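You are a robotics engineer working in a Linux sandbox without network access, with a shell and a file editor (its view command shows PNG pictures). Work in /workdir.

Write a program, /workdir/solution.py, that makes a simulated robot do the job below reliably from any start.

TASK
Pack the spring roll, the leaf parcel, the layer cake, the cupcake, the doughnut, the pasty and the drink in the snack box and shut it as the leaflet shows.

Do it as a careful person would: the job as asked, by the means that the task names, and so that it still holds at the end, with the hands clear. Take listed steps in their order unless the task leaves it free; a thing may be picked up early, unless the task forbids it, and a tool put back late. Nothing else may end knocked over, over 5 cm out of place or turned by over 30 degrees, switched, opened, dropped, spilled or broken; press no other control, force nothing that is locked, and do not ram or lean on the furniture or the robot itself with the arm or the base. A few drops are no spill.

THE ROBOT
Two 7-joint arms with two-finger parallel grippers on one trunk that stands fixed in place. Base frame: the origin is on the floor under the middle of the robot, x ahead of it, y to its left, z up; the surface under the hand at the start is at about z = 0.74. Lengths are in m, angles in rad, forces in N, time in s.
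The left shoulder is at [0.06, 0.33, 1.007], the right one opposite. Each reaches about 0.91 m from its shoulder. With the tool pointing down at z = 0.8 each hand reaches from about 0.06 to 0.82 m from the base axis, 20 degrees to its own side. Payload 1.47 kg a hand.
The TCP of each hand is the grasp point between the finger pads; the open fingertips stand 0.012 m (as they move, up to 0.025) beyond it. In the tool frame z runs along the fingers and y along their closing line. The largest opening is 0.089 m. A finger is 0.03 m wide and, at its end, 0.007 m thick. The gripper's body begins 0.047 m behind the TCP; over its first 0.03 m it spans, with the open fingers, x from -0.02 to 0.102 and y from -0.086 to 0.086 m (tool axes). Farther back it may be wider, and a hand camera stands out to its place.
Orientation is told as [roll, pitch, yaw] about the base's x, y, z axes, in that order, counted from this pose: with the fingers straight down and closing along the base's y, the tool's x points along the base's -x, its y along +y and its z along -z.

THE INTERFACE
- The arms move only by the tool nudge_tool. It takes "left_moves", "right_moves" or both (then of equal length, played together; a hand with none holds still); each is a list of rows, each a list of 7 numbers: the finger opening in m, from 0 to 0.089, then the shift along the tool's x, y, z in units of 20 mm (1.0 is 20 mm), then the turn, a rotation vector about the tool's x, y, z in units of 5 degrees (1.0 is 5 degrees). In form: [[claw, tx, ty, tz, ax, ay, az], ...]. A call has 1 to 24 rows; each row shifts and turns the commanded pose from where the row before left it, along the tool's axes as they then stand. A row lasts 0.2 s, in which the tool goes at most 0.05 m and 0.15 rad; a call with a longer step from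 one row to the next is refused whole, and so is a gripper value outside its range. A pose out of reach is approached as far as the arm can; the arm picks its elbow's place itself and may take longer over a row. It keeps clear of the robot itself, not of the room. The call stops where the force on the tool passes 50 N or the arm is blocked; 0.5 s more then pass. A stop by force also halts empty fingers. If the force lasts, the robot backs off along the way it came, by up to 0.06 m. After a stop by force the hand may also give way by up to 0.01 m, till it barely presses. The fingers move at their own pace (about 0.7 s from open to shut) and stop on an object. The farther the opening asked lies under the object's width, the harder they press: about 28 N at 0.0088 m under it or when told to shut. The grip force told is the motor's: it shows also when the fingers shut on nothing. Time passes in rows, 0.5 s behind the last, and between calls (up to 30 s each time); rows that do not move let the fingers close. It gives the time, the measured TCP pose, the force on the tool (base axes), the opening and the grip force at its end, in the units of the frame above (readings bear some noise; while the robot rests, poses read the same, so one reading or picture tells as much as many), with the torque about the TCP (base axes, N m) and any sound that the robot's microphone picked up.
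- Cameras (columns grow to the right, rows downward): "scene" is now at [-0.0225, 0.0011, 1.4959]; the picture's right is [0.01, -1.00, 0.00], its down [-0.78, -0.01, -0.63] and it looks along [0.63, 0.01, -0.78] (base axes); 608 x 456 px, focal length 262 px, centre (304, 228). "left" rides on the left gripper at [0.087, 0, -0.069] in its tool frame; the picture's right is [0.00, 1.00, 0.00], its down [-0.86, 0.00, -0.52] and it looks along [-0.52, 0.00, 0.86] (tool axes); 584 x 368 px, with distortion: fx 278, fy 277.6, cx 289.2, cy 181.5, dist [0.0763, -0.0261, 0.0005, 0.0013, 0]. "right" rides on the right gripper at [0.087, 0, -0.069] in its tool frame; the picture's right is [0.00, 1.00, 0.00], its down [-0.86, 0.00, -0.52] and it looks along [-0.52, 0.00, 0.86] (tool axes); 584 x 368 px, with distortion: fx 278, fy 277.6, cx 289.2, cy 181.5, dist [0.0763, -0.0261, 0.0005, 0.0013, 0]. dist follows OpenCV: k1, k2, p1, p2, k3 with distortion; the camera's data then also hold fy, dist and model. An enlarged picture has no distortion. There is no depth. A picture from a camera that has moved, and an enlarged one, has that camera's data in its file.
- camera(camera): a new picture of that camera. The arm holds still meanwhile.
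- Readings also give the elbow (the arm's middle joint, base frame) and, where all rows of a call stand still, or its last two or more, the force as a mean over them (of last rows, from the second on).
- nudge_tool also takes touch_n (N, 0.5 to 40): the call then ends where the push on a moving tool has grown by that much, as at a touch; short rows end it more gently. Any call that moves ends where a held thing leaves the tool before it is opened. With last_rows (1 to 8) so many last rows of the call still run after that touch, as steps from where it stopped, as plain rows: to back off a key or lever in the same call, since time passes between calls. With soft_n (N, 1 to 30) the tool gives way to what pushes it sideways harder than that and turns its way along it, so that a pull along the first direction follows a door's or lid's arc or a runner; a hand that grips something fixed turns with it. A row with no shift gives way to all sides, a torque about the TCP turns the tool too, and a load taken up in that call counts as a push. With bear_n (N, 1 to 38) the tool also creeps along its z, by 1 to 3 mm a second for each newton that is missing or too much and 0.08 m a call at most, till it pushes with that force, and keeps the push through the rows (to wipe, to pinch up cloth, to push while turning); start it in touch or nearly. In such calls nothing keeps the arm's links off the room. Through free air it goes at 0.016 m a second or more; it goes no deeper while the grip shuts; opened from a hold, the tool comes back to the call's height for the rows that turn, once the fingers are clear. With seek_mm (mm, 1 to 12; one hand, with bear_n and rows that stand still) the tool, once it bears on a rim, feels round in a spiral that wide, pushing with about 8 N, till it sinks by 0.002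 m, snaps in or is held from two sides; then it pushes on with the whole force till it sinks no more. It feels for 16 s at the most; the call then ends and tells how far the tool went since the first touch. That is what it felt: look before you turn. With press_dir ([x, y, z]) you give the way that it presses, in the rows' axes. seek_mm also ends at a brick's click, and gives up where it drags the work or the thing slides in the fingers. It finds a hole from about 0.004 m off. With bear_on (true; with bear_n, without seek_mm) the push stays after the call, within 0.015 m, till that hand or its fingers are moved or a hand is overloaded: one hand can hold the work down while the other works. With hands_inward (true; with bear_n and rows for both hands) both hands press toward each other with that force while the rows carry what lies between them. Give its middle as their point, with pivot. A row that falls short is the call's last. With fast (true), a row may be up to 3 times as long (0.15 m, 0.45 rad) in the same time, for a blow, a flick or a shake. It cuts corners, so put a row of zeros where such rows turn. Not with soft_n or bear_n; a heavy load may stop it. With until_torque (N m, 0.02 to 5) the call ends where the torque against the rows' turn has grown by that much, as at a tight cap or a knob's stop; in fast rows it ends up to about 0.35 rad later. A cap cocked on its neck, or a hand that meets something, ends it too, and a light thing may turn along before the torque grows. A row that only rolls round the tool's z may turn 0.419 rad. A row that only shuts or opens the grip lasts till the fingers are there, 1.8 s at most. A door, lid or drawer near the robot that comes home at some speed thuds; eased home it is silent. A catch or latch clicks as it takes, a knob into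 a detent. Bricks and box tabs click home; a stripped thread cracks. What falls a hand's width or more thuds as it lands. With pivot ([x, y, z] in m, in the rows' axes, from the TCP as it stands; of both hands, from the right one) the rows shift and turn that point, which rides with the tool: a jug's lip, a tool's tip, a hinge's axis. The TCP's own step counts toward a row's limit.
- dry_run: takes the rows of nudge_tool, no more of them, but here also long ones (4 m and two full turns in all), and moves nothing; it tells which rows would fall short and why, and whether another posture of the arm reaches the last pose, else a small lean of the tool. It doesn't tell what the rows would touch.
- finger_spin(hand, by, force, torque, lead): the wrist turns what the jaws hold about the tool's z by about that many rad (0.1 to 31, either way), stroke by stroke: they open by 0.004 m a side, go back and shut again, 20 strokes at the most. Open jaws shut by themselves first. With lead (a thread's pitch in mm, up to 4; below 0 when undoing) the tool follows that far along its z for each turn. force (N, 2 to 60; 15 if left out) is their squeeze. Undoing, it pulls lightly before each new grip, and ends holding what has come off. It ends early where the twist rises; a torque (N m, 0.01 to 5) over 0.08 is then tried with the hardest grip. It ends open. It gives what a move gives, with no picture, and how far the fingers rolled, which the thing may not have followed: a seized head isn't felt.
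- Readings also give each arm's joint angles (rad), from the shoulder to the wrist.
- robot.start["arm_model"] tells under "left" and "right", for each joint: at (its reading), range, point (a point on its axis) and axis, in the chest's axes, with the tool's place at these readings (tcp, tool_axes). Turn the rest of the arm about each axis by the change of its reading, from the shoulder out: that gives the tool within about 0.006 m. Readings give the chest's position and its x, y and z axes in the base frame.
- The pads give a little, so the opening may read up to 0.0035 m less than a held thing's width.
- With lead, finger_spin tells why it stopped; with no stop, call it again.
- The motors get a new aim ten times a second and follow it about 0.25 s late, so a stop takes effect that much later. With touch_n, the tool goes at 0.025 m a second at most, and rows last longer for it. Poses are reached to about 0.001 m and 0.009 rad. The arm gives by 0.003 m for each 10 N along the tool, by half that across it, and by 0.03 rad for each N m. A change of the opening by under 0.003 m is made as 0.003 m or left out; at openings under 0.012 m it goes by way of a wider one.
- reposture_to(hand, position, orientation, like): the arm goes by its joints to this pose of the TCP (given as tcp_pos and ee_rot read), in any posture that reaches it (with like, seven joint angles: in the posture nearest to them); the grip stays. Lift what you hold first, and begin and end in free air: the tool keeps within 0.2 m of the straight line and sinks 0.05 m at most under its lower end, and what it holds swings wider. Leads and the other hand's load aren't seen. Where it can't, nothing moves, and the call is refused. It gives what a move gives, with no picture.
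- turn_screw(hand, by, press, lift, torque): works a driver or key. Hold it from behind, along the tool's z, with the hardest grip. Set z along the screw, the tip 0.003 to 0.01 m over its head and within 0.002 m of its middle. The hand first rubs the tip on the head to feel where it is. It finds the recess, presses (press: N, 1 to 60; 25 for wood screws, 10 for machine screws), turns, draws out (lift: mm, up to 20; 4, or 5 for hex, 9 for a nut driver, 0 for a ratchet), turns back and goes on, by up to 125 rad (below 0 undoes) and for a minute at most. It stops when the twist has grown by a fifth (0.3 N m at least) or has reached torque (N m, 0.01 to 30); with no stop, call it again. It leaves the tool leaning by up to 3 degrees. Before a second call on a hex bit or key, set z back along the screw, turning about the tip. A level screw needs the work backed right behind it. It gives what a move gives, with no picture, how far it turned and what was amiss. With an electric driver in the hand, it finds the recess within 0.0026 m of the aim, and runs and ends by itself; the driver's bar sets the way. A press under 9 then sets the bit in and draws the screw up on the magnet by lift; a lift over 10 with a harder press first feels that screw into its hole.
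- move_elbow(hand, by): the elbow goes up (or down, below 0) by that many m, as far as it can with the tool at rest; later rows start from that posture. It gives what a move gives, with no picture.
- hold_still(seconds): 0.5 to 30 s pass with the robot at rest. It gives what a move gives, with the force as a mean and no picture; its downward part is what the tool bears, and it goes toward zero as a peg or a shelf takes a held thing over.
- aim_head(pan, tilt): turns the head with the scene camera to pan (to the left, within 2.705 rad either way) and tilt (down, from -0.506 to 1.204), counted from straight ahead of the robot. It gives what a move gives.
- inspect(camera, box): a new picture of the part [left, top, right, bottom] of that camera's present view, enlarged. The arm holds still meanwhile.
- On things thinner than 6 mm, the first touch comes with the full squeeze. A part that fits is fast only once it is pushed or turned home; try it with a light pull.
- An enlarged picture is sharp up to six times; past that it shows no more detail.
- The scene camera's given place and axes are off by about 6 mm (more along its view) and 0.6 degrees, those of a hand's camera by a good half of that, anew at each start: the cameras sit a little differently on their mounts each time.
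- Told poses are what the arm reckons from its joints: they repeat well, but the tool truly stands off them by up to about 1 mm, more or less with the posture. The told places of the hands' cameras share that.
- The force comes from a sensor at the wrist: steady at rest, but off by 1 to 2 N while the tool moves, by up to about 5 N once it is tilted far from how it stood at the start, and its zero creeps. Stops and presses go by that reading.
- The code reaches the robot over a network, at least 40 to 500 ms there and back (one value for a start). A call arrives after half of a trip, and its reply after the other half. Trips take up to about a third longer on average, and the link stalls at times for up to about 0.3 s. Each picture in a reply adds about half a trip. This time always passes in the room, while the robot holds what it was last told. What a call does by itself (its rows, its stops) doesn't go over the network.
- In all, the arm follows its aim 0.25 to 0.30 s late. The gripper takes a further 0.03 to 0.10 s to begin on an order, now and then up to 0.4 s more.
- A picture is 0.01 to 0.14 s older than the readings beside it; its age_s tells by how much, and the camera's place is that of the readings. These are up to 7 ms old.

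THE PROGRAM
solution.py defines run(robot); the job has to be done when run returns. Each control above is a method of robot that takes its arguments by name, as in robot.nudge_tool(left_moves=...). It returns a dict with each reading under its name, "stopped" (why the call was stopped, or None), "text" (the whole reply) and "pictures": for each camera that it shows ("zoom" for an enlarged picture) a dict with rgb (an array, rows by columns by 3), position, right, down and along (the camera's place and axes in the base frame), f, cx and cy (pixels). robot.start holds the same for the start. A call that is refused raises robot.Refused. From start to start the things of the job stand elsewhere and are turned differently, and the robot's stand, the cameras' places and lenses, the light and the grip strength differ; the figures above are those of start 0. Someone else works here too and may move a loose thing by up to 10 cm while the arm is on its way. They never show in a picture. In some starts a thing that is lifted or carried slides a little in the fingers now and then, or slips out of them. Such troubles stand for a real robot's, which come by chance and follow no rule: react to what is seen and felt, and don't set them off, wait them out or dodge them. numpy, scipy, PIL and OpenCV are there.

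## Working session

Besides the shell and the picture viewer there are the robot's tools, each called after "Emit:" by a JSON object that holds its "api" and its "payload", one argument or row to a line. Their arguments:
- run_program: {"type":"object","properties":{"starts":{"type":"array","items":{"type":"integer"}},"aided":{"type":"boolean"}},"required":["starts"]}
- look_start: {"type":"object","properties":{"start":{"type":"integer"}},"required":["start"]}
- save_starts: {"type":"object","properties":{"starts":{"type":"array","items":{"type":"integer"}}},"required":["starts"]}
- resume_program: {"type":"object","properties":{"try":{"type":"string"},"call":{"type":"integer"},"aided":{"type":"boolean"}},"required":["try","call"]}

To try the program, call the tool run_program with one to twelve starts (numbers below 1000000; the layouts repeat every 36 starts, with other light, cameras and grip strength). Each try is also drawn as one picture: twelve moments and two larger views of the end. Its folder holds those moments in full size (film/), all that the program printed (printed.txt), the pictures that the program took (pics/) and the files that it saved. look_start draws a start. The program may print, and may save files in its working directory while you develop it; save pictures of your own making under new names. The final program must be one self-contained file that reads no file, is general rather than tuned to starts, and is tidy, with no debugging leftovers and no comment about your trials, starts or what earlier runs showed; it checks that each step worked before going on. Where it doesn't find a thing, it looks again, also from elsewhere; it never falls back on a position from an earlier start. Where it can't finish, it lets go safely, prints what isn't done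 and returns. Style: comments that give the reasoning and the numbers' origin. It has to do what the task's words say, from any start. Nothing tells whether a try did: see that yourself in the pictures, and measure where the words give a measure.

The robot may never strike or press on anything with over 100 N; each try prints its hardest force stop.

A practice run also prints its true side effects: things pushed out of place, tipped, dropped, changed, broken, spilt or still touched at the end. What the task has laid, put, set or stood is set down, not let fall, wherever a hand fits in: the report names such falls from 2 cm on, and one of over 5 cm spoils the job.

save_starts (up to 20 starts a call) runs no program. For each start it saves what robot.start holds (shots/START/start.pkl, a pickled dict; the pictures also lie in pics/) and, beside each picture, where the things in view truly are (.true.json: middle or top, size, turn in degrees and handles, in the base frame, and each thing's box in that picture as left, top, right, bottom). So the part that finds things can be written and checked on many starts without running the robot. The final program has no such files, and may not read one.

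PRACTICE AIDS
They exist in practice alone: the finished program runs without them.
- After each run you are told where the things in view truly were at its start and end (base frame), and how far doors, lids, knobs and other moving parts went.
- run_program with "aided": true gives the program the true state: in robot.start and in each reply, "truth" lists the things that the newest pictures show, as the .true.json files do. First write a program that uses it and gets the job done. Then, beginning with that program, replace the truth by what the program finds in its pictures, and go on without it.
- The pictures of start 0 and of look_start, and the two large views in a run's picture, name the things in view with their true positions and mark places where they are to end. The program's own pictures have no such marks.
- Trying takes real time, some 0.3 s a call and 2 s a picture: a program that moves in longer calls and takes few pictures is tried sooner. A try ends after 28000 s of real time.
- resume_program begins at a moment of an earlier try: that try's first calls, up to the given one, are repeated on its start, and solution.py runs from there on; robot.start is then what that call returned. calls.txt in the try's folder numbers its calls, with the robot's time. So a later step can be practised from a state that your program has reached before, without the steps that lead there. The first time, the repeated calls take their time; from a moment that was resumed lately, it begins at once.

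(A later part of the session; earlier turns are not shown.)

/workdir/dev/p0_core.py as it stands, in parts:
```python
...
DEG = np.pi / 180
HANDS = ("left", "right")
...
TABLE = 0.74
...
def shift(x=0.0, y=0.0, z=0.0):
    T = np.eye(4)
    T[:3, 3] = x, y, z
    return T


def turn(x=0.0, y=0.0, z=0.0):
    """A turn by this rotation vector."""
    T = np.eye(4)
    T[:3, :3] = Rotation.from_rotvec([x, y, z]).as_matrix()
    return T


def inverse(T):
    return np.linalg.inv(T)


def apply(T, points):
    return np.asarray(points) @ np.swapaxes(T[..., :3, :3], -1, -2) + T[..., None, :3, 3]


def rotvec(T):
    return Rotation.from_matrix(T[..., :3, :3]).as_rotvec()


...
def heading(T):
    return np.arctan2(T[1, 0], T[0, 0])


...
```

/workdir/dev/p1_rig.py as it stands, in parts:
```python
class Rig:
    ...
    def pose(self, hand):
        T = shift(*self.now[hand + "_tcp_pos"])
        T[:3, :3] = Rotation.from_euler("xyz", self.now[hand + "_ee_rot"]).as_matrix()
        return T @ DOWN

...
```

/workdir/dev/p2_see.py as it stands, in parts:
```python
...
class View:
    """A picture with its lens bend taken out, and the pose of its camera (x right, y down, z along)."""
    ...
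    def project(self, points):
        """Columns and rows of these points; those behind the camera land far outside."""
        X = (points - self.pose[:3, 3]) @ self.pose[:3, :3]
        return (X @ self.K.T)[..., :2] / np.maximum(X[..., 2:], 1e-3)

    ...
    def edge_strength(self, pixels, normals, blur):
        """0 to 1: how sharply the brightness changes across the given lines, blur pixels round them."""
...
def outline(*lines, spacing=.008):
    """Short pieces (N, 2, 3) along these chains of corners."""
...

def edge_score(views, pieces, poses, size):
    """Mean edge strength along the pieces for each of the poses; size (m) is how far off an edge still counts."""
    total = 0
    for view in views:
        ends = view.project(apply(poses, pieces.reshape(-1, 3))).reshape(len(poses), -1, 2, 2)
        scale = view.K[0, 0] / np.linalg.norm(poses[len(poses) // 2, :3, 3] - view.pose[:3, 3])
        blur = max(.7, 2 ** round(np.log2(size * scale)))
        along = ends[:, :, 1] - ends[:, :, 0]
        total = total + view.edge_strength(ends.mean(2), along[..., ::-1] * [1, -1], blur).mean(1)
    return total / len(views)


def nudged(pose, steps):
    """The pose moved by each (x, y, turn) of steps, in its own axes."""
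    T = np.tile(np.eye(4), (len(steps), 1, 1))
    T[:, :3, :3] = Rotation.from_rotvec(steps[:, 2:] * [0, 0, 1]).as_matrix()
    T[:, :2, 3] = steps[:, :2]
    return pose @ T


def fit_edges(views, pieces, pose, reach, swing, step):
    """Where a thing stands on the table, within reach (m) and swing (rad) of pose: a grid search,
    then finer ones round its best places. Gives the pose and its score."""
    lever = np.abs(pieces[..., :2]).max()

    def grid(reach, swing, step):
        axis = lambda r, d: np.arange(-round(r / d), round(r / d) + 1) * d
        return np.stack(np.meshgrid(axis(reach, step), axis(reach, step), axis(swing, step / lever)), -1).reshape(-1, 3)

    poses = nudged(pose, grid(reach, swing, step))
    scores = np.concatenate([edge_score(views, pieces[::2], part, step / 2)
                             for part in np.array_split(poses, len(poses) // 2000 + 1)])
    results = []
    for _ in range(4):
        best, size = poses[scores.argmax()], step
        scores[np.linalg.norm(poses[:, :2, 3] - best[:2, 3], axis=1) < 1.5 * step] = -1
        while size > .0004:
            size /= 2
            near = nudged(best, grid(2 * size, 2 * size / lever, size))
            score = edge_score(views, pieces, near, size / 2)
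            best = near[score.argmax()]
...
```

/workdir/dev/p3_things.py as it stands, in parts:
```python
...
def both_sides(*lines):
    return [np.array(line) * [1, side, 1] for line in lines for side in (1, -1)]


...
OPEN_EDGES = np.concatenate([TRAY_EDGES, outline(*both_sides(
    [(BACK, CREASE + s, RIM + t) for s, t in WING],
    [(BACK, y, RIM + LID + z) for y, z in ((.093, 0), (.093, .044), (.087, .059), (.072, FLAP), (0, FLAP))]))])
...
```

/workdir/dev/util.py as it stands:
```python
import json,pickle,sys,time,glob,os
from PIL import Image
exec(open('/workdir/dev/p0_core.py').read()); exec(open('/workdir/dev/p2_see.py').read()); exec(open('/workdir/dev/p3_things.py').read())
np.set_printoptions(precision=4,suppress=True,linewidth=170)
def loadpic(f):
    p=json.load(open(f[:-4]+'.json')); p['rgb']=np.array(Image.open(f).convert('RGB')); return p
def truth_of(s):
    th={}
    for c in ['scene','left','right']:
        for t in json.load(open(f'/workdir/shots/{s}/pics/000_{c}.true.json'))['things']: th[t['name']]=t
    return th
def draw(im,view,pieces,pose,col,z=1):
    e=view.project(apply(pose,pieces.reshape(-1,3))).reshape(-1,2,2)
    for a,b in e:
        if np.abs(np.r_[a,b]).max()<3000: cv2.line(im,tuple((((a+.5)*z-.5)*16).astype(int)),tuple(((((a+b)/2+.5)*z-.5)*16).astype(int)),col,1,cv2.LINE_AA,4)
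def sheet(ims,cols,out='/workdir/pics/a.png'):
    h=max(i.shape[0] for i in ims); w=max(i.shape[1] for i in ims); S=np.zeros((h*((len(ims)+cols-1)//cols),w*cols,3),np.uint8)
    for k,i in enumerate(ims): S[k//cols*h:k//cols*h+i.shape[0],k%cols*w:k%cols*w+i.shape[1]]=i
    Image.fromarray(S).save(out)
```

View /workdir/pics/a.png

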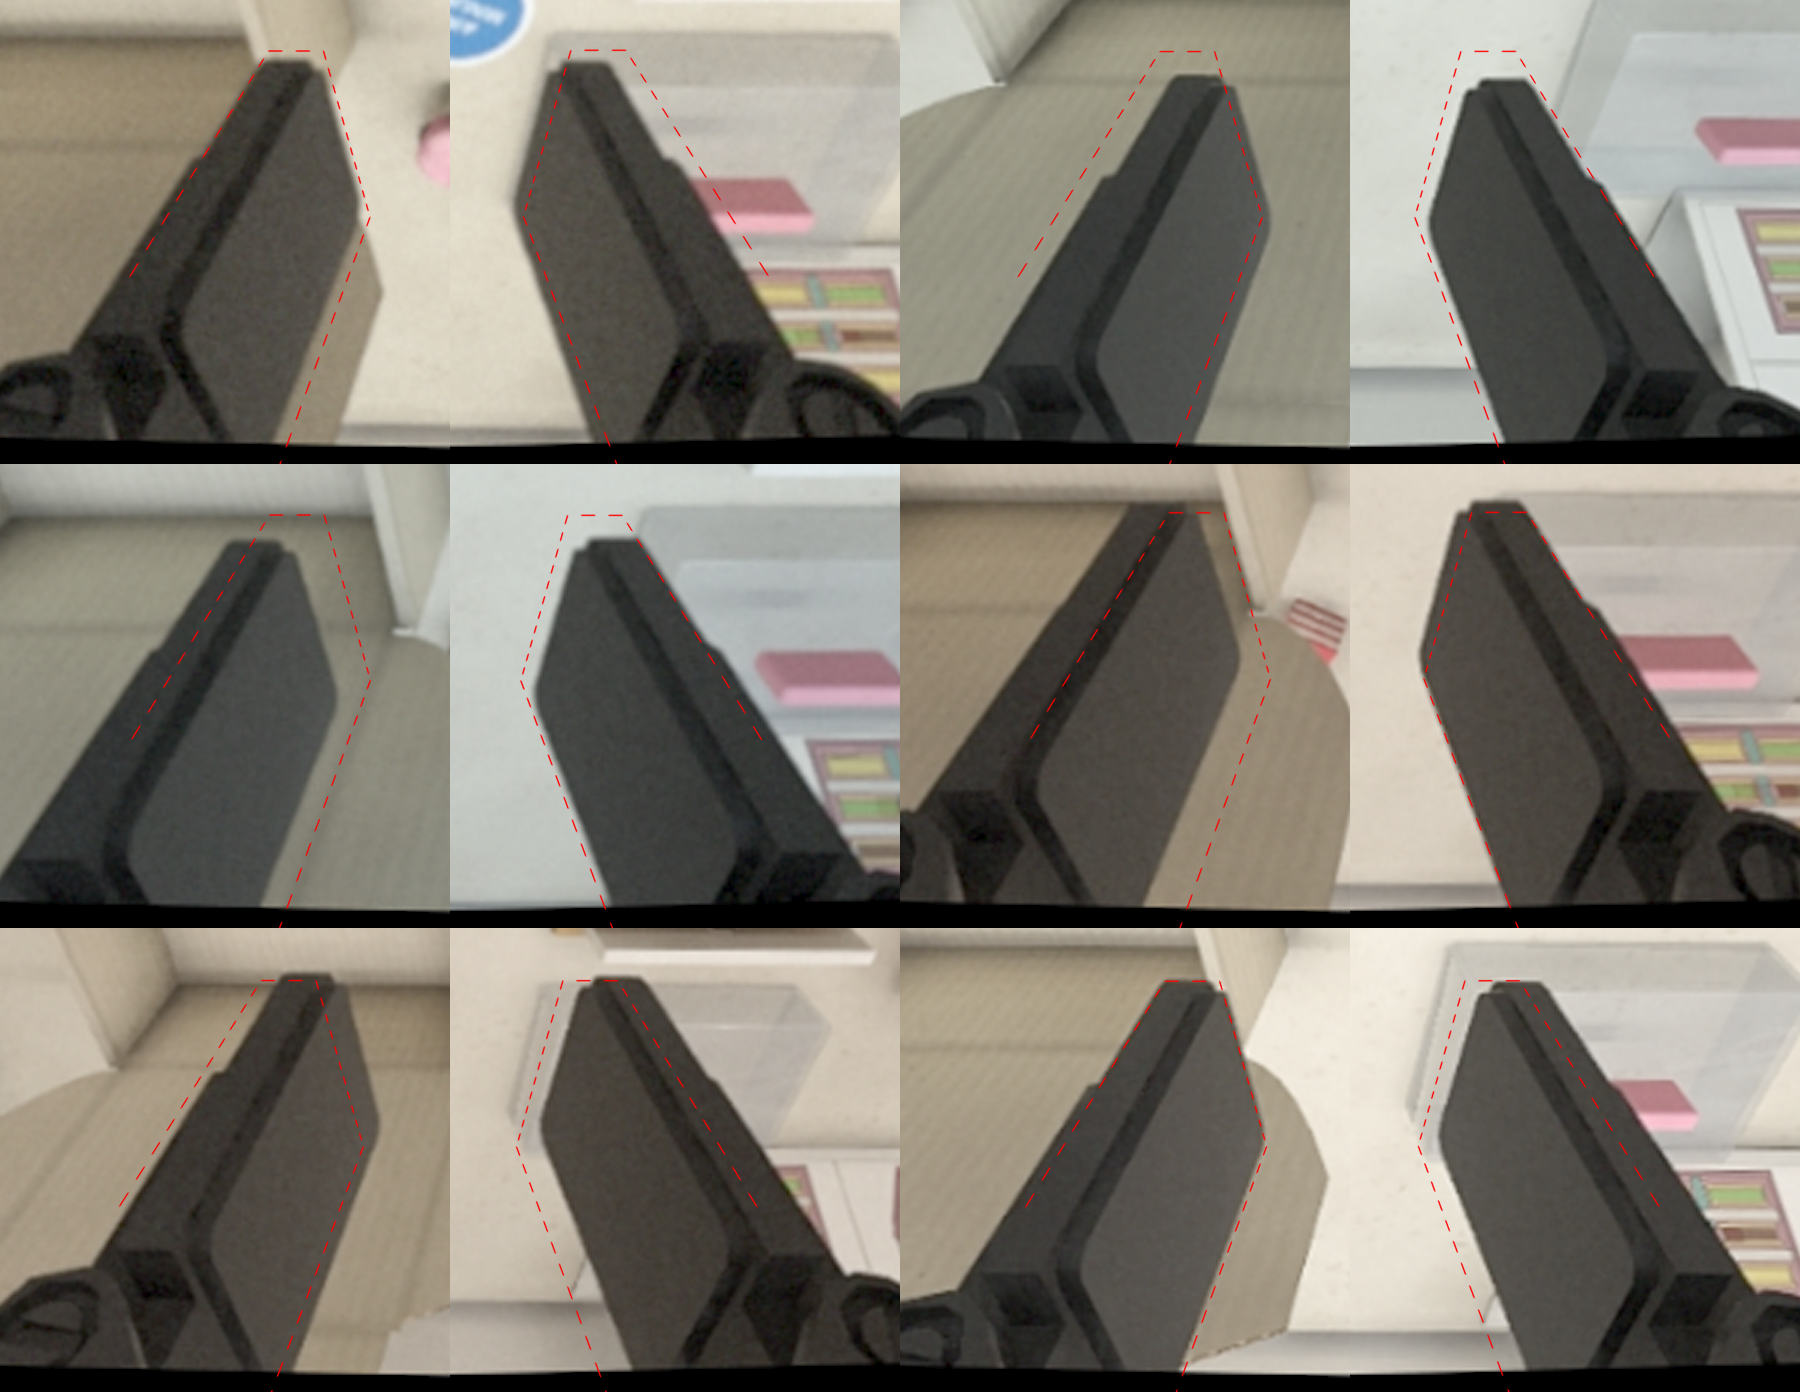

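```bash
cd /workdir/dev; python3 - <<'EOF'
s=open('p2_see.py').read()
i=s.index('def edge_score')
s=s[:i]+'''def edge_score(views, pieces, poses, size):
    """Mean edge strength along the pieces for each of the poses; size (m) is how far off an edge still counts."""
    total = 0
    points = apply(poses, pieces.reshape(-1, 3))
    for view in views:
        ends = view.project(points).reshape(len(poses), -1, 2, 2)
        scale = view.K[0, 0] / np.linalg.norm(points[len(poses) // 2].mean(0) - view.pose[:3, 3])
        blur = max(.7, 2 ** round(np.log2(size * scale)))
        along = ends[:, :, 1] - ends[:, :, 0]
        total = total + view.edge_strength(ends.mean(2), along[..., ::-1] * [1, -1], blur).mean(1)
    return total / len(views)


def nudged(pose, steps):
    """The pose moved by each (shift, rotation vector) of steps, in its own axes."""
    T = np.tile(np.eye(4), (len(steps), 1, 1))
    T[:, :3, :3], T[:, :3, 3] = Rotation.from_rotvec(steps[:, 3:]).as_matrix(), steps[:, :3]
    return pose @ T


def fit_edges(views, pieces, pose, reach, step, finest=.0004):
    """The pose at which the pieces lie best on the pictures' edges, within reach (three shifts, three turns)
    of the given one: a grid search, then finer ones round its best places. Gives the pose and its score."""
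    unit = np.r_[np.ones(3), np.ones(3) / np.abs(pieces[..., :2]).max()]
    free = np.array(reach) > 0

    def grid(counts, size):
        return np.stack(np.meshgrid(*[np.arange(-n, n + 1) for n in counts]), -1).reshape(-1, 6) * size * unit

    poses = nudged(pose, grid(np.round(reach / unit / step), step))
    scores = np.concatenate([edge_score(views, pieces[::2], part, step / 2)
                             for part in np.array_split(poses, len(poses) // 2000 + 1)])
    results = []
    for _ in range(4):
        best, size = poses[scores.argmax()], step
        scores[np.linalg.norm(poses[:, :3, 3] - best[:3, 3], axis=1) < 1.5 * step] = -1
        while size > finest:
            size /= 2
            near = nudged(best, grid(2 * free, size))
            score = edge_score(views, pieces, near, size / 2)
            best = near[score.argmax()]
        results.append((best, score.max()))
    return max(results, key=lambda r: r[1])
'''
open('p2_see.py','w').write(s)
EOF
cat > t5.py <<'EOF'
from util import *
CAM=shift(.087,0,-.0693)@turn(y=-np.arcsin(.5165))@turn(z=90*DEG)
def model(p):
    zt,th,zp,xp=p; h=.0444
    return outline(*both_sides([(.016,h+th,zt-.012),(.016,h+th,zt),(.016,h+.002,zt)],[(.013,h,zp),(-.012,h,zp)],[(-xp,h,zp-.003),(-xp,h,-.024)]),spacing=.0015)
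V=[]
for s in range(36):
    st=pickle.load(open(f'/workdir/shots/{s}/start.pkl','rb'))
    for hand in HANDS: V.append((s,hand,st['pictures'][hand],View(st['pictures'][hand])))
def test(p,sub,show=False):
    E=apply(inverse(CAM),model(p).reshape(-1,3)).reshape(-1,2,3); out=[]
    for s,hand,pic,v in sub:
        P,sc=fit_edges([v],E,v.told,[.012,.012,.012,0,0,.001],.002,.0001); D=inverse(v.told)@P
        row=[*D[:3,3]*1000,rotvec(D)[2]/DEG,sc]
        if show:
            b=truth_of(s)['snack box']['centre']; B0=shift(b[0],b[1],TABLE)
            for m in(np.eye(4),inverse(D)):
                B,s2=fit_edges([View(pic,m)],OPEN_EDGES,B0,[.012,.012,0,0,0,.03],.004); row+=[*(B[:2,3]-b[:2])*1000,heading(B)/DEG,s2]
        out.append(row)
    return np.array(out)
p=np.array([.012,.007,.011,.015]); np.set_printoptions(precision=2)
if len(sys.argv)<2:
  for i in(1,2,3):
    for d in(-.001,-.0005,0,.0005,.001):
        q=p.copy(); q[i]+=d; o=test(q,V[:10]); print(q*1000,o.mean(0))
else:
    o=test(np.array(eval(sys.argv[1]))/1000,V,True); print(o.mean(0),o.std(0),o[:,4].min()); print(o[o[:,-1]>.12])
EOF
time python3 t5.py
```

```text
[12.  6. 11. 15.] [-0.85 -1.16 -1.69  0.08  0.78]
[12.   6.5 11.  15. ] [-0.77 -0.84 -1.55  0.2   0.79]
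[12.  7. 11. 15.] [-0.78 -0.5  -1.45  0.17  0.79]
[12.   7.5 11.  15. ] [-0.82  0.02 -1.38  0.14  0.77]
[12.  8. 11. 15.] [-0.86  0.22 -1.09  0.09  0.73]
[12.  7. 10. 15.] [-0.79 -1.23 -0.48  0.15  0.77]
[12.   7.  10.5 15. ] [-0.83 -0.94 -0.93  0.12  0.78]
[12.  7. 11. 15.] [-0.78 -0.5  -1.45  0.17  0.79]
[12.   7.  11.5 15. ] [-0.81 -0.11 -1.89  0.16  0.8 ]
[12.  7. 12. 15.] [-0.86  0.04 -2.24  0.08  0.82]
[12.  7. 11. 14.] [-0.85  0.02 -1.12  0.1   0.83]
[12.   7.  11.  14.5] [-0.84 -0.16 -1.3   0.12  0.81]
[12.  7. 11. 15.] [-0.78 -0.5  -1.45  0.17  0.79]
[12.   7.  11.  15.5] [-0.77 -0.83 -1.48  0.17  0.75]
[12.  7. 11. 16.] [-0.79 -1.01 -1.59  0.15  0.71]
real	0m31.035s
user	0m30.727s
sys	0m0.303s
```

```bash
cd /workdir/dev; ls -la; cat p0_core.py
```

```text
total 408
drwxr-xr-x 2 agent agent   4096 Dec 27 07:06 .
drwxr-xr-x 7 agent agent   4096 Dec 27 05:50 ..
-rw-r--r-- 1 agent agent   2807 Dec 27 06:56 dbg.py
-rw-r--r-- 1 agent agent   1190 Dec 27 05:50 e1.py
-rw-r--r-- 1 agent agent   2160 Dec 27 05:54 e2.py
-rw-r--r-- 1 agent agent   2184 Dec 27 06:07 e3.py
-rw-r--r-- 1 agent agent    796 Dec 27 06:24 e4.py
-rw-r--r-- 1 agent agent   2533 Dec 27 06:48 e5.py
-rw-r--r-- 1 agent agent   1683 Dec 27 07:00 e6.py
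-rw-r--r-- 1 agent agent   1494 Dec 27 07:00 geo.py
-rw-r--r-- 1 agent agent   1942 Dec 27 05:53 kin0.py
-rw-r--r-- 1 agent agent 135391 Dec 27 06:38 l0.pkl
-rw-r--r-- 1 agent agent 152639 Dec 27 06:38 l1.pkl
-rw-r--r-- 1 agent agent   5530 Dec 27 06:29 lay.py
-rw-r--r-- 1 agent agent   3308 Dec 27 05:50 lib0.py
-rw-r--r-- 1 agent agent   7340 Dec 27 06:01 lib1.py
-rw-r--r-- 1 agent agent   6874 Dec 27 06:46 p0_core.py
-rw-r--r-- 1 agent agent   3426 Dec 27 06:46 p1_rig.py
-rw-r--r-- 1 agent agent   4660 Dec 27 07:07 p2_see.py
-rw-r--r-- 1 agent agent   2302 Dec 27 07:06 p3_things.py
-rw-r--r-- 1 agent agent    957 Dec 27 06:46 t1.py
-rw-r--r-- 1 agent agent    913 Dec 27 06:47 t2.py
-rw-r--r-- 1 agent agent    735 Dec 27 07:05 t3.py
-rw-r--r-- 1 agent agent    609 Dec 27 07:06 t4.py
-rw-r--r-- 1 agent agent   1398 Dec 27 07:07 t5.py
-rw-r--r-- 1 agent agent   1143 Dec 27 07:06 util.py
-rw-r--r-- 1 agent agent    994 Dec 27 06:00 v1.py
-rw-r--r-- 1 agent agent    964 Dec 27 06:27 v2.py
import cv2
import numpy as np
from scipy.spatial.transform import Rotation

DEG = np.pi / 180
HANDS = ("left", "right")
SIDE = {"left": 1, "right": -1}
TABLE = 0.74


# ---------------------------------------------------------------- poses (4 x 4 matrices, stackable)

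def shift(x=0.0, y=0.0, z=0.0):
    T = np.eye(4)
    T[:3, 3] = x, y, z
    return T


def turn(x=0.0, y=0.0, z=0.0):
    """A turn by this rotation vector."""
    T = np.eye(4)
    T[:3, :3] = Rotation.from_rotvec([x, y, z]).as_matrix()
    return T


def inverse(T):
    return np.linalg.inv(T)


def apply(T, points):
    return np.asarray(points) @ np.swapaxes(T[..., :3, :3], -1, -2) + T[..., None, :3, 3]


def rotvec(T):
    return Rotation.from_matrix(T[..., :3, :3]).as_rotvec()


def blend(A, B, s):
    """The pose at share s of the straight way from A to B."""
    T = A @ turn(*s * rotvec(inverse(A) @ B))
    T[:3, 3] = A[:3, 3] + s * (B[:3, 3] - A[:3, 3])
    return T


def heading(T):
    return np.arctan2(T[1, 0], T[0, 0])


def wrap(angle, period=2 * np.pi):
    return (angle + period / 2) % period - period / 2


DOWN = np.diag([-1.0, 1.0, -1.0, 1.0])  # fingers down, closing along y, camera toward the robot


# ---------------------------------------------------------------- the robot's shape and joints

def tip_depth(gap):
    """How far the fingertips stand beyond the TCP: the fingers swing on links."""
    return np.interp(gap, [0, .03, .045, .06, .075, .089], [.024, .0248, .0233, .0208, .017, .012])


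def hand_balls(gap):
    """Balls (x, y, z, radius; tool axes) that fill the gripper at this opening."""
    h, t = gap / 2, tip_depth(gap)
    a = np.interp(gap, [0, .03, .045, .06, .075, .089], [.85, .585, .45, .305, .155, 0])  # the links' swing
    knuckle = .035 + .053 * np.cos(a) - .021 * np.sin(a), -.091 + .053 * np.sin(a) + .021 * np.cos(a)
    quarter = [(x, h + .0035, t - d, .0035) for x in (.004, .0125) for d in (.0035, .012)]
    quarter += [(.0125, h + .0035, t - .024, .0035), (.005, h + .007, t - .016, .007), (.009, h + .009, t - .032, .007),
                (.009, h + .011, t - .046, .007), (.008, h + .026, t - .061, .007), (.006, *knuckle, .008),
                (.009, .031, -.068, .022), (.009, .031, -.115, .024)]
    balls = [(i * x, j * y, z, r) for x, y, z, r in quarter for i in (1, -1) for j in (1, -1)]
    balls += [(0, 0, -.077, .031), (.094, 0, -.084, .02), (.062, 0, -.11, .016), (-.04, 0, -.103, .025),
              (0, 0, -.16, .045), (0, 0, -.21, .047)]
    return np.array(balls)


class Arm:
    """One arm's joints as robot.start tells them. All methods take stacks of postures."""

    def __init__(self, model, chest, side):
        self.side = side
        self.at = np.array(model["at"])
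        self.low, self.high = np.array(model["range"]).T
        self.point = np.array(model["point"]) + chest
        self.axis = np.array(model["axis"]) / np.linalg.norm(model["axis"], axis=1)[:, None]
        self.tool0 = shift(*(np.array(model["tcp"]) + chest))
        self.tool0[:3, :3] = Rotation.from_matrix(np.transpose(model["tool_axes"])).as_matrix()
        self.twist = np.zeros((7, 4, 4))
        for S, p, a in zip(self.twist, self.point, self.axis):
            S[:3, :3], S[:3, 3] = np.cross(np.eye(3), a), np.cross(p, a)
        # Balls (link, centre, radius) along the upper arm, round the elbow and along the forearm.
        P, A = self.point, self.axis
        along = A[4] * np.sign(A[4] @ (P[4] - P[3]))
        self.balls = [(2, P[1] + s * (P[2] - P[1]), .06) for s in (.5, .8)]
        self.balls += [(3, P[3] + s * A[3], .055) for s in (-.065, 0, .065)]
        self.balls += [(4, P[4] - s * along, .05) for s in (0, .06, .12, .18, .24, .3)]
        self.balls += [(4, P[4] - s * along + b * A[5], .045) for s in (0, .07) for b in (-.05, .05)]
        self.balls += [(5, P[6] - .1 * self.tool0[:3, 2], .052)]

    def links(self, q):
        angle = (q - self.at)[..., None, None]
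        T = np.eye(4) + np.sin(angle) * self.twist + (1 - np.cos(angle)) * (self.twist @ self.twist)
        for i in range(1, 7):
            T[..., i, :, :] = T[..., i - 1, :, :] @ T[..., i, :, :]
        return T

    def tool(self, q):
        return self.links(q)[..., 6, :, :] @ self.tool0

    def follow(self, q, goal, steps=4, free=np.ones(7)):
        """Least joint motion from q to the tool pose goal, as the robot's own rows move.
        Gives the postures and whether each is on its goal and well inside the joints' ranges."""
        q = np.array(np.broadcast_to(q, goal.shape[:-2] + (7,)))
        for step in range(steps + 1):
            L = self.links(q)
            T = L[..., 6, :, :] @ self.tool0
            error = np.concatenate([goal[..., :3, 3] - T[..., :3, 3],
                                    rotvec(goal[..., :3, :3] @ np.swapaxes(T[..., :3, :3], -1, -2))], -1)
            if step == steps:
                break
            A = np.einsum("...kij,kj->...ki", L[..., :3, :3], self.axis)
            P = np.einsum("...kij,kj->...ki", L[..., :3, :3], self.point) + L[..., :3, 3]
            J = np.concatenate([np.cross(A, T[..., None, :3, 3] - P), A], -1) * free[:, None]
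            dq = (J @ np.linalg.solve(np.swapaxes(J, -1, -2) @ J + 1e-5 * np.eye(6), error[..., None]))[..., 0]
            q += dq / np.maximum(1, np.abs(dq).max(-1, keepdims=True) / .5)
        return q, np.abs(error).max(-1) < 1e-3

    def sound(self, q):
        """Inside the joints' ranges, and the elbow bent enough that the tool can still go any way."""
        return (np.minimum(q - self.low, self.high - q).min(-1) > .06) & (q[..., 3] > .72)

    def solve(self, goal, swivel):
        """Elbow-up postures for a stack of tool poses, with the third joint (the elbow's swivel) as given."""
        wrist = goal[:, :3, 3] - .247 * goal[:, :3, 2] - self.point[0]
        q = np.tile([0, .2, 0, 1.9, 0, 1.1, 0], (len(goal), 1))
        q[:, 0], q[:, 2] = np.arctan2(wrist[:, 1], wrist[:, 0]) * self.axis[0, 2], swivel
        free = np.array([1, 1, 0, 1, 1, 1, 1.])
        for _ in range(2):  # the last joint only rolls the tool: set it first, so that the wrist needn't flip
            rest = inverse(self.tool(q)) @ goal
            q[:, 6] += np.arctan2(rest[:, 1, 0] - rest[:, 0, 1], rest[:, 0, 0] + rest[:, 1, 1]) \
                * np.sign(self.axis[6] @ self.tool0[:3, 2])
            q, there = self.follow(q, goal, 6, free)
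        q[:, [4, 6]] = wrap(q[:, [4, 6]])
        return q, there & self.sound(q)

    def shape(self, q, hand):
        """Centres and radii of the arm's balls and of hand (balls in tool axes)."""
        L = self.links(q)
        arm = [apply(L[..., link, :, :], [centre]) for link, centre, _ in self.balls]
        centres = np.concatenate(arm + [apply(L[..., 6, :, :] @ self.tool0, hand[:, :3])], -2)
        return centres, np.r_[[b[2] for b in self.balls], hand[:, 3]]
```

```bash
cd /workdir/dev; cat p1_rig.py p2_see.py p3_things.py
```

```text
class Rig:
    """The robot's calls, in terms of poses."""

    def __init__(self, robot):
        self.robot, self.now = robot, robot.start
        chest = np.array(robot.start["chest position"])
        self.arm = {h: Arm(robot.start["arm_model"][h], chest, SIDE[h]) for h in HANDS}
        self.aim = {h: self.pose(h) for h in HANDS}  # rows count from the commanded pose
        self.gap = {h: min(self.now[h + "_width"], .089) for h in HANDS}

    def pose(self, hand):
        T = shift(*self.now[hand + "_tcp_pos"])
        T[:3, :3] = Rotation.from_euler("xyz", self.now[hand + "_ee_rot"]).as_matrix()
        return T @ DOWN

    def joints(self, hand):
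        return np.array(self.now[hand + "_joint angles"])

    def call(self, name, **arguments):
        reply = getattr(self.robot, name)(**arguments)
        self.now = {**self.now, **reply}
        return reply

    def arrived(self, reply, goals):
        """Books the commanded poses after a move and tells whether it ran to its end."""
        done = not reply["stopped"] and "out of reach" not in reply["text"]
        for hand, goal in goals.items():
            self.aim[hand] = goal if done else self.pose(hand)
        return done

    def play(self, ways, **options):
        """ways: for each hand a list of (pose, opening), one a row."""
        for first in range(0, max(map(len, ways.values())), 24):
            moves, goals = {}, {}
            for hand, way in ways.items():
                rows, goals[hand] = [], self.aim[hand]
                for T, gap in way[first:first + 24]:
                    step = inverse(goals[hand]) @ T
                    rows.append([float(v) for v in (gap, *step[:3, 3] / .02, *rotvec(step) / (5 * DEG))])
                    goals[hand], self.gap[hand] = T, gap
                moves[hand + "_moves"] = rows
            if not self.arrived(self.call("nudge_tool", **moves, **options), goals):
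                return False
        return True

    def line(self, start, goal, gap, step=.025):
        """Rows of a straight move; step is the way a row (0.2 s)."""
        count = max(np.linalg.norm(goal[:3, 3] - start[:3, 3]) / step,
                    np.linalg.norm(rotvec(inverse(start) @ goal)) / .12, 1)
        return [(blend(start, goal, s), gap) for s in np.linspace(0, 1, int(np.ceil(count)) + 1)[1:]]

    def glide(self, hand, *goals, step=.025, **options):
        way = []
        for start, goal in zip((self.aim[hand],) + goals, goals):
            way += self.line(start, goal, self.gap[hand], step)
        return self.play({hand: way}, **options)

    def fingers(self, **gaps):
        """Sets the openings. A call that tells of a loosened hold ends early, so it is given once more."""
        ways = lambda: {h: [(self.aim[h], float(np.clip(gap, 0, .089)))] for h, gap in gaps.items()}
        return self.play(ways()) or self.play(ways())

    def swing(self, hand, q, goal=None):
        """Goes by the joints to posture q; goal is its exact tool pose."""
        goal = self.arm[hand].tool(q) if goal is None else goal
        angles = Rotation.from_matrix((goal @ DOWN)[:3, :3]).as_euler("xyz")
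        try:
            reply = self.call("reposture_to", hand=hand, position=goal[:3, 3].tolist(),
                              orientation=angles.tolist(), like=q.tolist())
        except self.robot.Refused:
            return False
        return self.arrived(reply, {hand: goal})


# ---------------------------------------------------------------- pictures

class View:
    """A picture with its lens bend taken out, and the pose of its camera (x right, y down, z along)."""

    def __init__(self, picture, mount=np.eye(4)):
        self.rgb = np.ascontiguousarray(picture["rgb"])
        f = picture["f"]
        self.K = np.array([[f, 0, picture["cx"] - .5], [0, picture.get("fy", f), picture["cy"] - .5], [0, 0, 1]])
        if picture.get("dist") is not None:
            self.rgb = cv2.undistort(self.rgb, self.K, np.array(picture["dist"]))
        self.told = shift(*picture["position"])
        self.told[:3, :3] = np.transpose([picture["right"], picture["down"], picture["along"]])
        self.pose = self.told @ mount
        self.slopes = {}

    def project(self, points):
        """Columns and rows of these points; those behind the camera land far outside."""
        X = (points - self.pose[:3, 3]) @ self.pose[:3, :3]
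        return (X @ self.K.T)[..., :2] / np.maximum(X[..., 2:], 1e-3)

    def on_level(self, pixel, z):
        ray = self.pose[:3, :3] @ np.linalg.solve(self.K, [*pixel, 1])
        return self.pose[:3, 3] + ray * (z - self.pose[2, 3]) / min(ray[2], -1e-3)

    def edge_strength(self, pixels, normals, blur):
        """0 to 1: how sharply the brightness changes across the given lines, blur pixels round them."""
        if blur not in self.slopes:
            grey = cv2.GaussianBlur(np.log(self.rgb.mean(2, dtype=np.float32) + 12), (0, 0), .8)
            gx, gy = np.gradient(grey)[::-1]
            size = gx * gx + gy * gy + .02 ** 2  # 2 % a pixel is about the grain: weaker slopes fade out
            tensor = np.dstack([gx * gx - gy * gy, 2 * gx * gy]) / size[..., None]  # by the doubled angle
            self.slopes[blur] = cv2.GaussianBlur(tensor * np.minimum(size, .15 ** 2)[..., None] ** .25 / .15 ** .5, (0, 0), blur)
        T = cv2.remap(self.slopes[blur], pixels.astype(np.float32), None, cv2.INTER_LINEAR)
        nx, ny = normals[..., 0], normals[..., 1]
        return (T[..., 0] * (nx * nx - ny * ny) + T[..., 1] * 2 * nx * ny) / (nx * nx + ny * ny + 1e-12)


def outline(*lines, spacing=.008):
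    """Short pieces (N, 2, 3) along these chains of corners."""
    pieces = []
    for line in map(np.array, lines):
        for a, b in zip(line, line[1:]):
            points = np.linspace(a, b, max(2, round(np.linalg.norm(b - a) / spacing) + 1))
            pieces += list(zip(points, points[1:]))
    return np.array(pieces)


def edge_score(views, pieces, poses, size):
    """Mean edge strength along the pieces for each of the poses; size (m) is how far off an edge still counts."""
    total = 0
    points = apply(poses, pieces.reshape(-1, 3))
    for view in views:
        ends = view.project(points).reshape(len(poses), -1, 2, 2)
        scale = view.K[0, 0] / np.linalg.norm(points[len(poses) // 2].mean(0) - view.pose[:3, 3])
        blur = max(.7, 2 ** round(np.log2(size * scale)))
        along = ends[:, :, 1] - ends[:, :, 0]
        total = total + view.edge_strength(ends.mean(2), along[..., ::-1] * [1, -1], blur).mean(1)
    return total / len(views)


def nudged(pose, steps):
    """The pose moved by each (shift, rotation vector) of steps, in its own axes."""
    T = np.tile(np.eye(4), (len(steps), 1, 1))
    T[:, :3, :3], T[:, :3, 3] = Rotation.from_rotvec(steps[:, 3:]).as_matrix(), steps[:, :3]
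    return pose @ T


def fit_edges(views, pieces, pose, reach, step, finest=.0004):
    """The pose at which the pieces lie best on the pictures' edges, within reach (three shifts, three turns)
    of the given one: a grid search, then finer ones round its best places. Gives the pose and its score."""
    unit = np.r_[np.ones(3), np.ones(3) / np.abs(pieces[..., :2]).max()]
    free = np.array(reach) > 0

    def grid(counts, size):
        return np.stack(np.meshgrid(*[np.arange(-n, n + 1) for n in counts]), -1).reshape(-1, 6) * size * unit

    poses = nudged(pose, grid(np.round(reach / unit / step), step))
    scores = np.concatenate([edge_score(views, pieces[::2], part, step / 2)
                             for part in np.array_split(poses, len(poses) // 2000 + 1)])
    results = []
    for _ in range(4):
        best, size = poses[scores.argmax()], step
        scores[np.linalg.norm(poses[:, :3, 3] - best[:3, 3], axis=1) < 1.5 * step] = -1
        while size > finest:
            size /= 2
            near = nudged(best, grid(2 * free, size))
            score = edge_score(views, pieces, near, size / 2)
            best = near[score.argmax()]
        results.append((best, score.max()))
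    return max(results, key=lambda r: r[1])


# ---------------------------------------------------------------- the box and the leaflet
# Box axes: origin on the table under the floor's middle, x toward the lid's hinge, y to the left.
# The sizes are those of the card, taken from close pictures.

RIM = .071      # the walls' height
BACK = .074     # from the middle to the front wall and to the back wall, which carries the hinge
LID = .145      # from the hinge to the tuck flap's crease
FLAP = .065
CREASE = .0975  # from the middle to a wing's crease; the side walls stand from 0.101 to 0.106
WING = [(.0085, 0), (.023, .0035), (.037, .015), (.049, .034), (.0625, .061), (.062, .118), (0, .14)]  # out, along lid


def lid_frame(box, lid):
    """On the hinge, z along the lid; lid is 0 upright and 90 degrees shut."""
    return box @ shift(BACK, 0, RIM) @ turn(y=-lid)


def wing_frame(box, lid, fold, side):
    return lid_frame(box, lid) @ shift(y=side * CREASE) @ turn(z=side * fold)


def flap_frame(box, lid, fold):
    return lid_frame(box, lid) @ shift(z=LID) @ turn(y=-fold)


def both_sides(*lines):
    return [np.array(line) * [1, side, 1] for line in lines for side in (1, -1)]


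TRAY_EDGES = outline(*both_sides(
    [(-BACK, .014, RIM), (-BACK, .105, RIM), (-BACK, .105, 0), (-BACK, 0, 0)],
    [(-BACK, .106, RIM), (BACK, .106, RIM)], [(-BACK, .101, RIM), (BACK, .101, RIM)],
    [(-.05, .1, .002), (.073, .1, .002), (.073, 0, .002)], [(.073, .1, .002), (.073, .1, RIM)]))
OPEN_EDGES = np.concatenate([TRAY_EDGES, outline(*both_sides(
    [(BACK, CREASE + s, RIM + t) for s, t in WING],
    [(BACK, y, RIM + LID + z) for y, z in ((.093, 0), (.093, .044), (.087, .059), (.072, FLAP), (0, FLAP))]))])

LEAFLET = turn(y=30 * DEG)  # the board, 0.42 by 0.305, leans back; origin in the middle of its foot
LEAFLET_EDGES = outline(*[apply(LEAFLET, [(0, y, z) for y, z in line]) for line in (
    [(-.21, .004), (.21, .004), (.21, .304), (-.21, .304), (-.21, .004)],
    [(-.085, .016), (-.184, .016), (-.184, .085), (-.085, .085), (-.085, .016)],
    *([(-.201, z), (.201, z)] for z in (.1005, .187)), *([(y, .013), (y, .274)] for y in (-.067, .067)),
    *([(y + .052, .066), (y + .017, .092), (y - .052, .067), (y - .052, .042), (y - .018, .017), (y + .052, .044),
       (y + .052, .066)] for y in (0, .135)))], spacing=.012)
```

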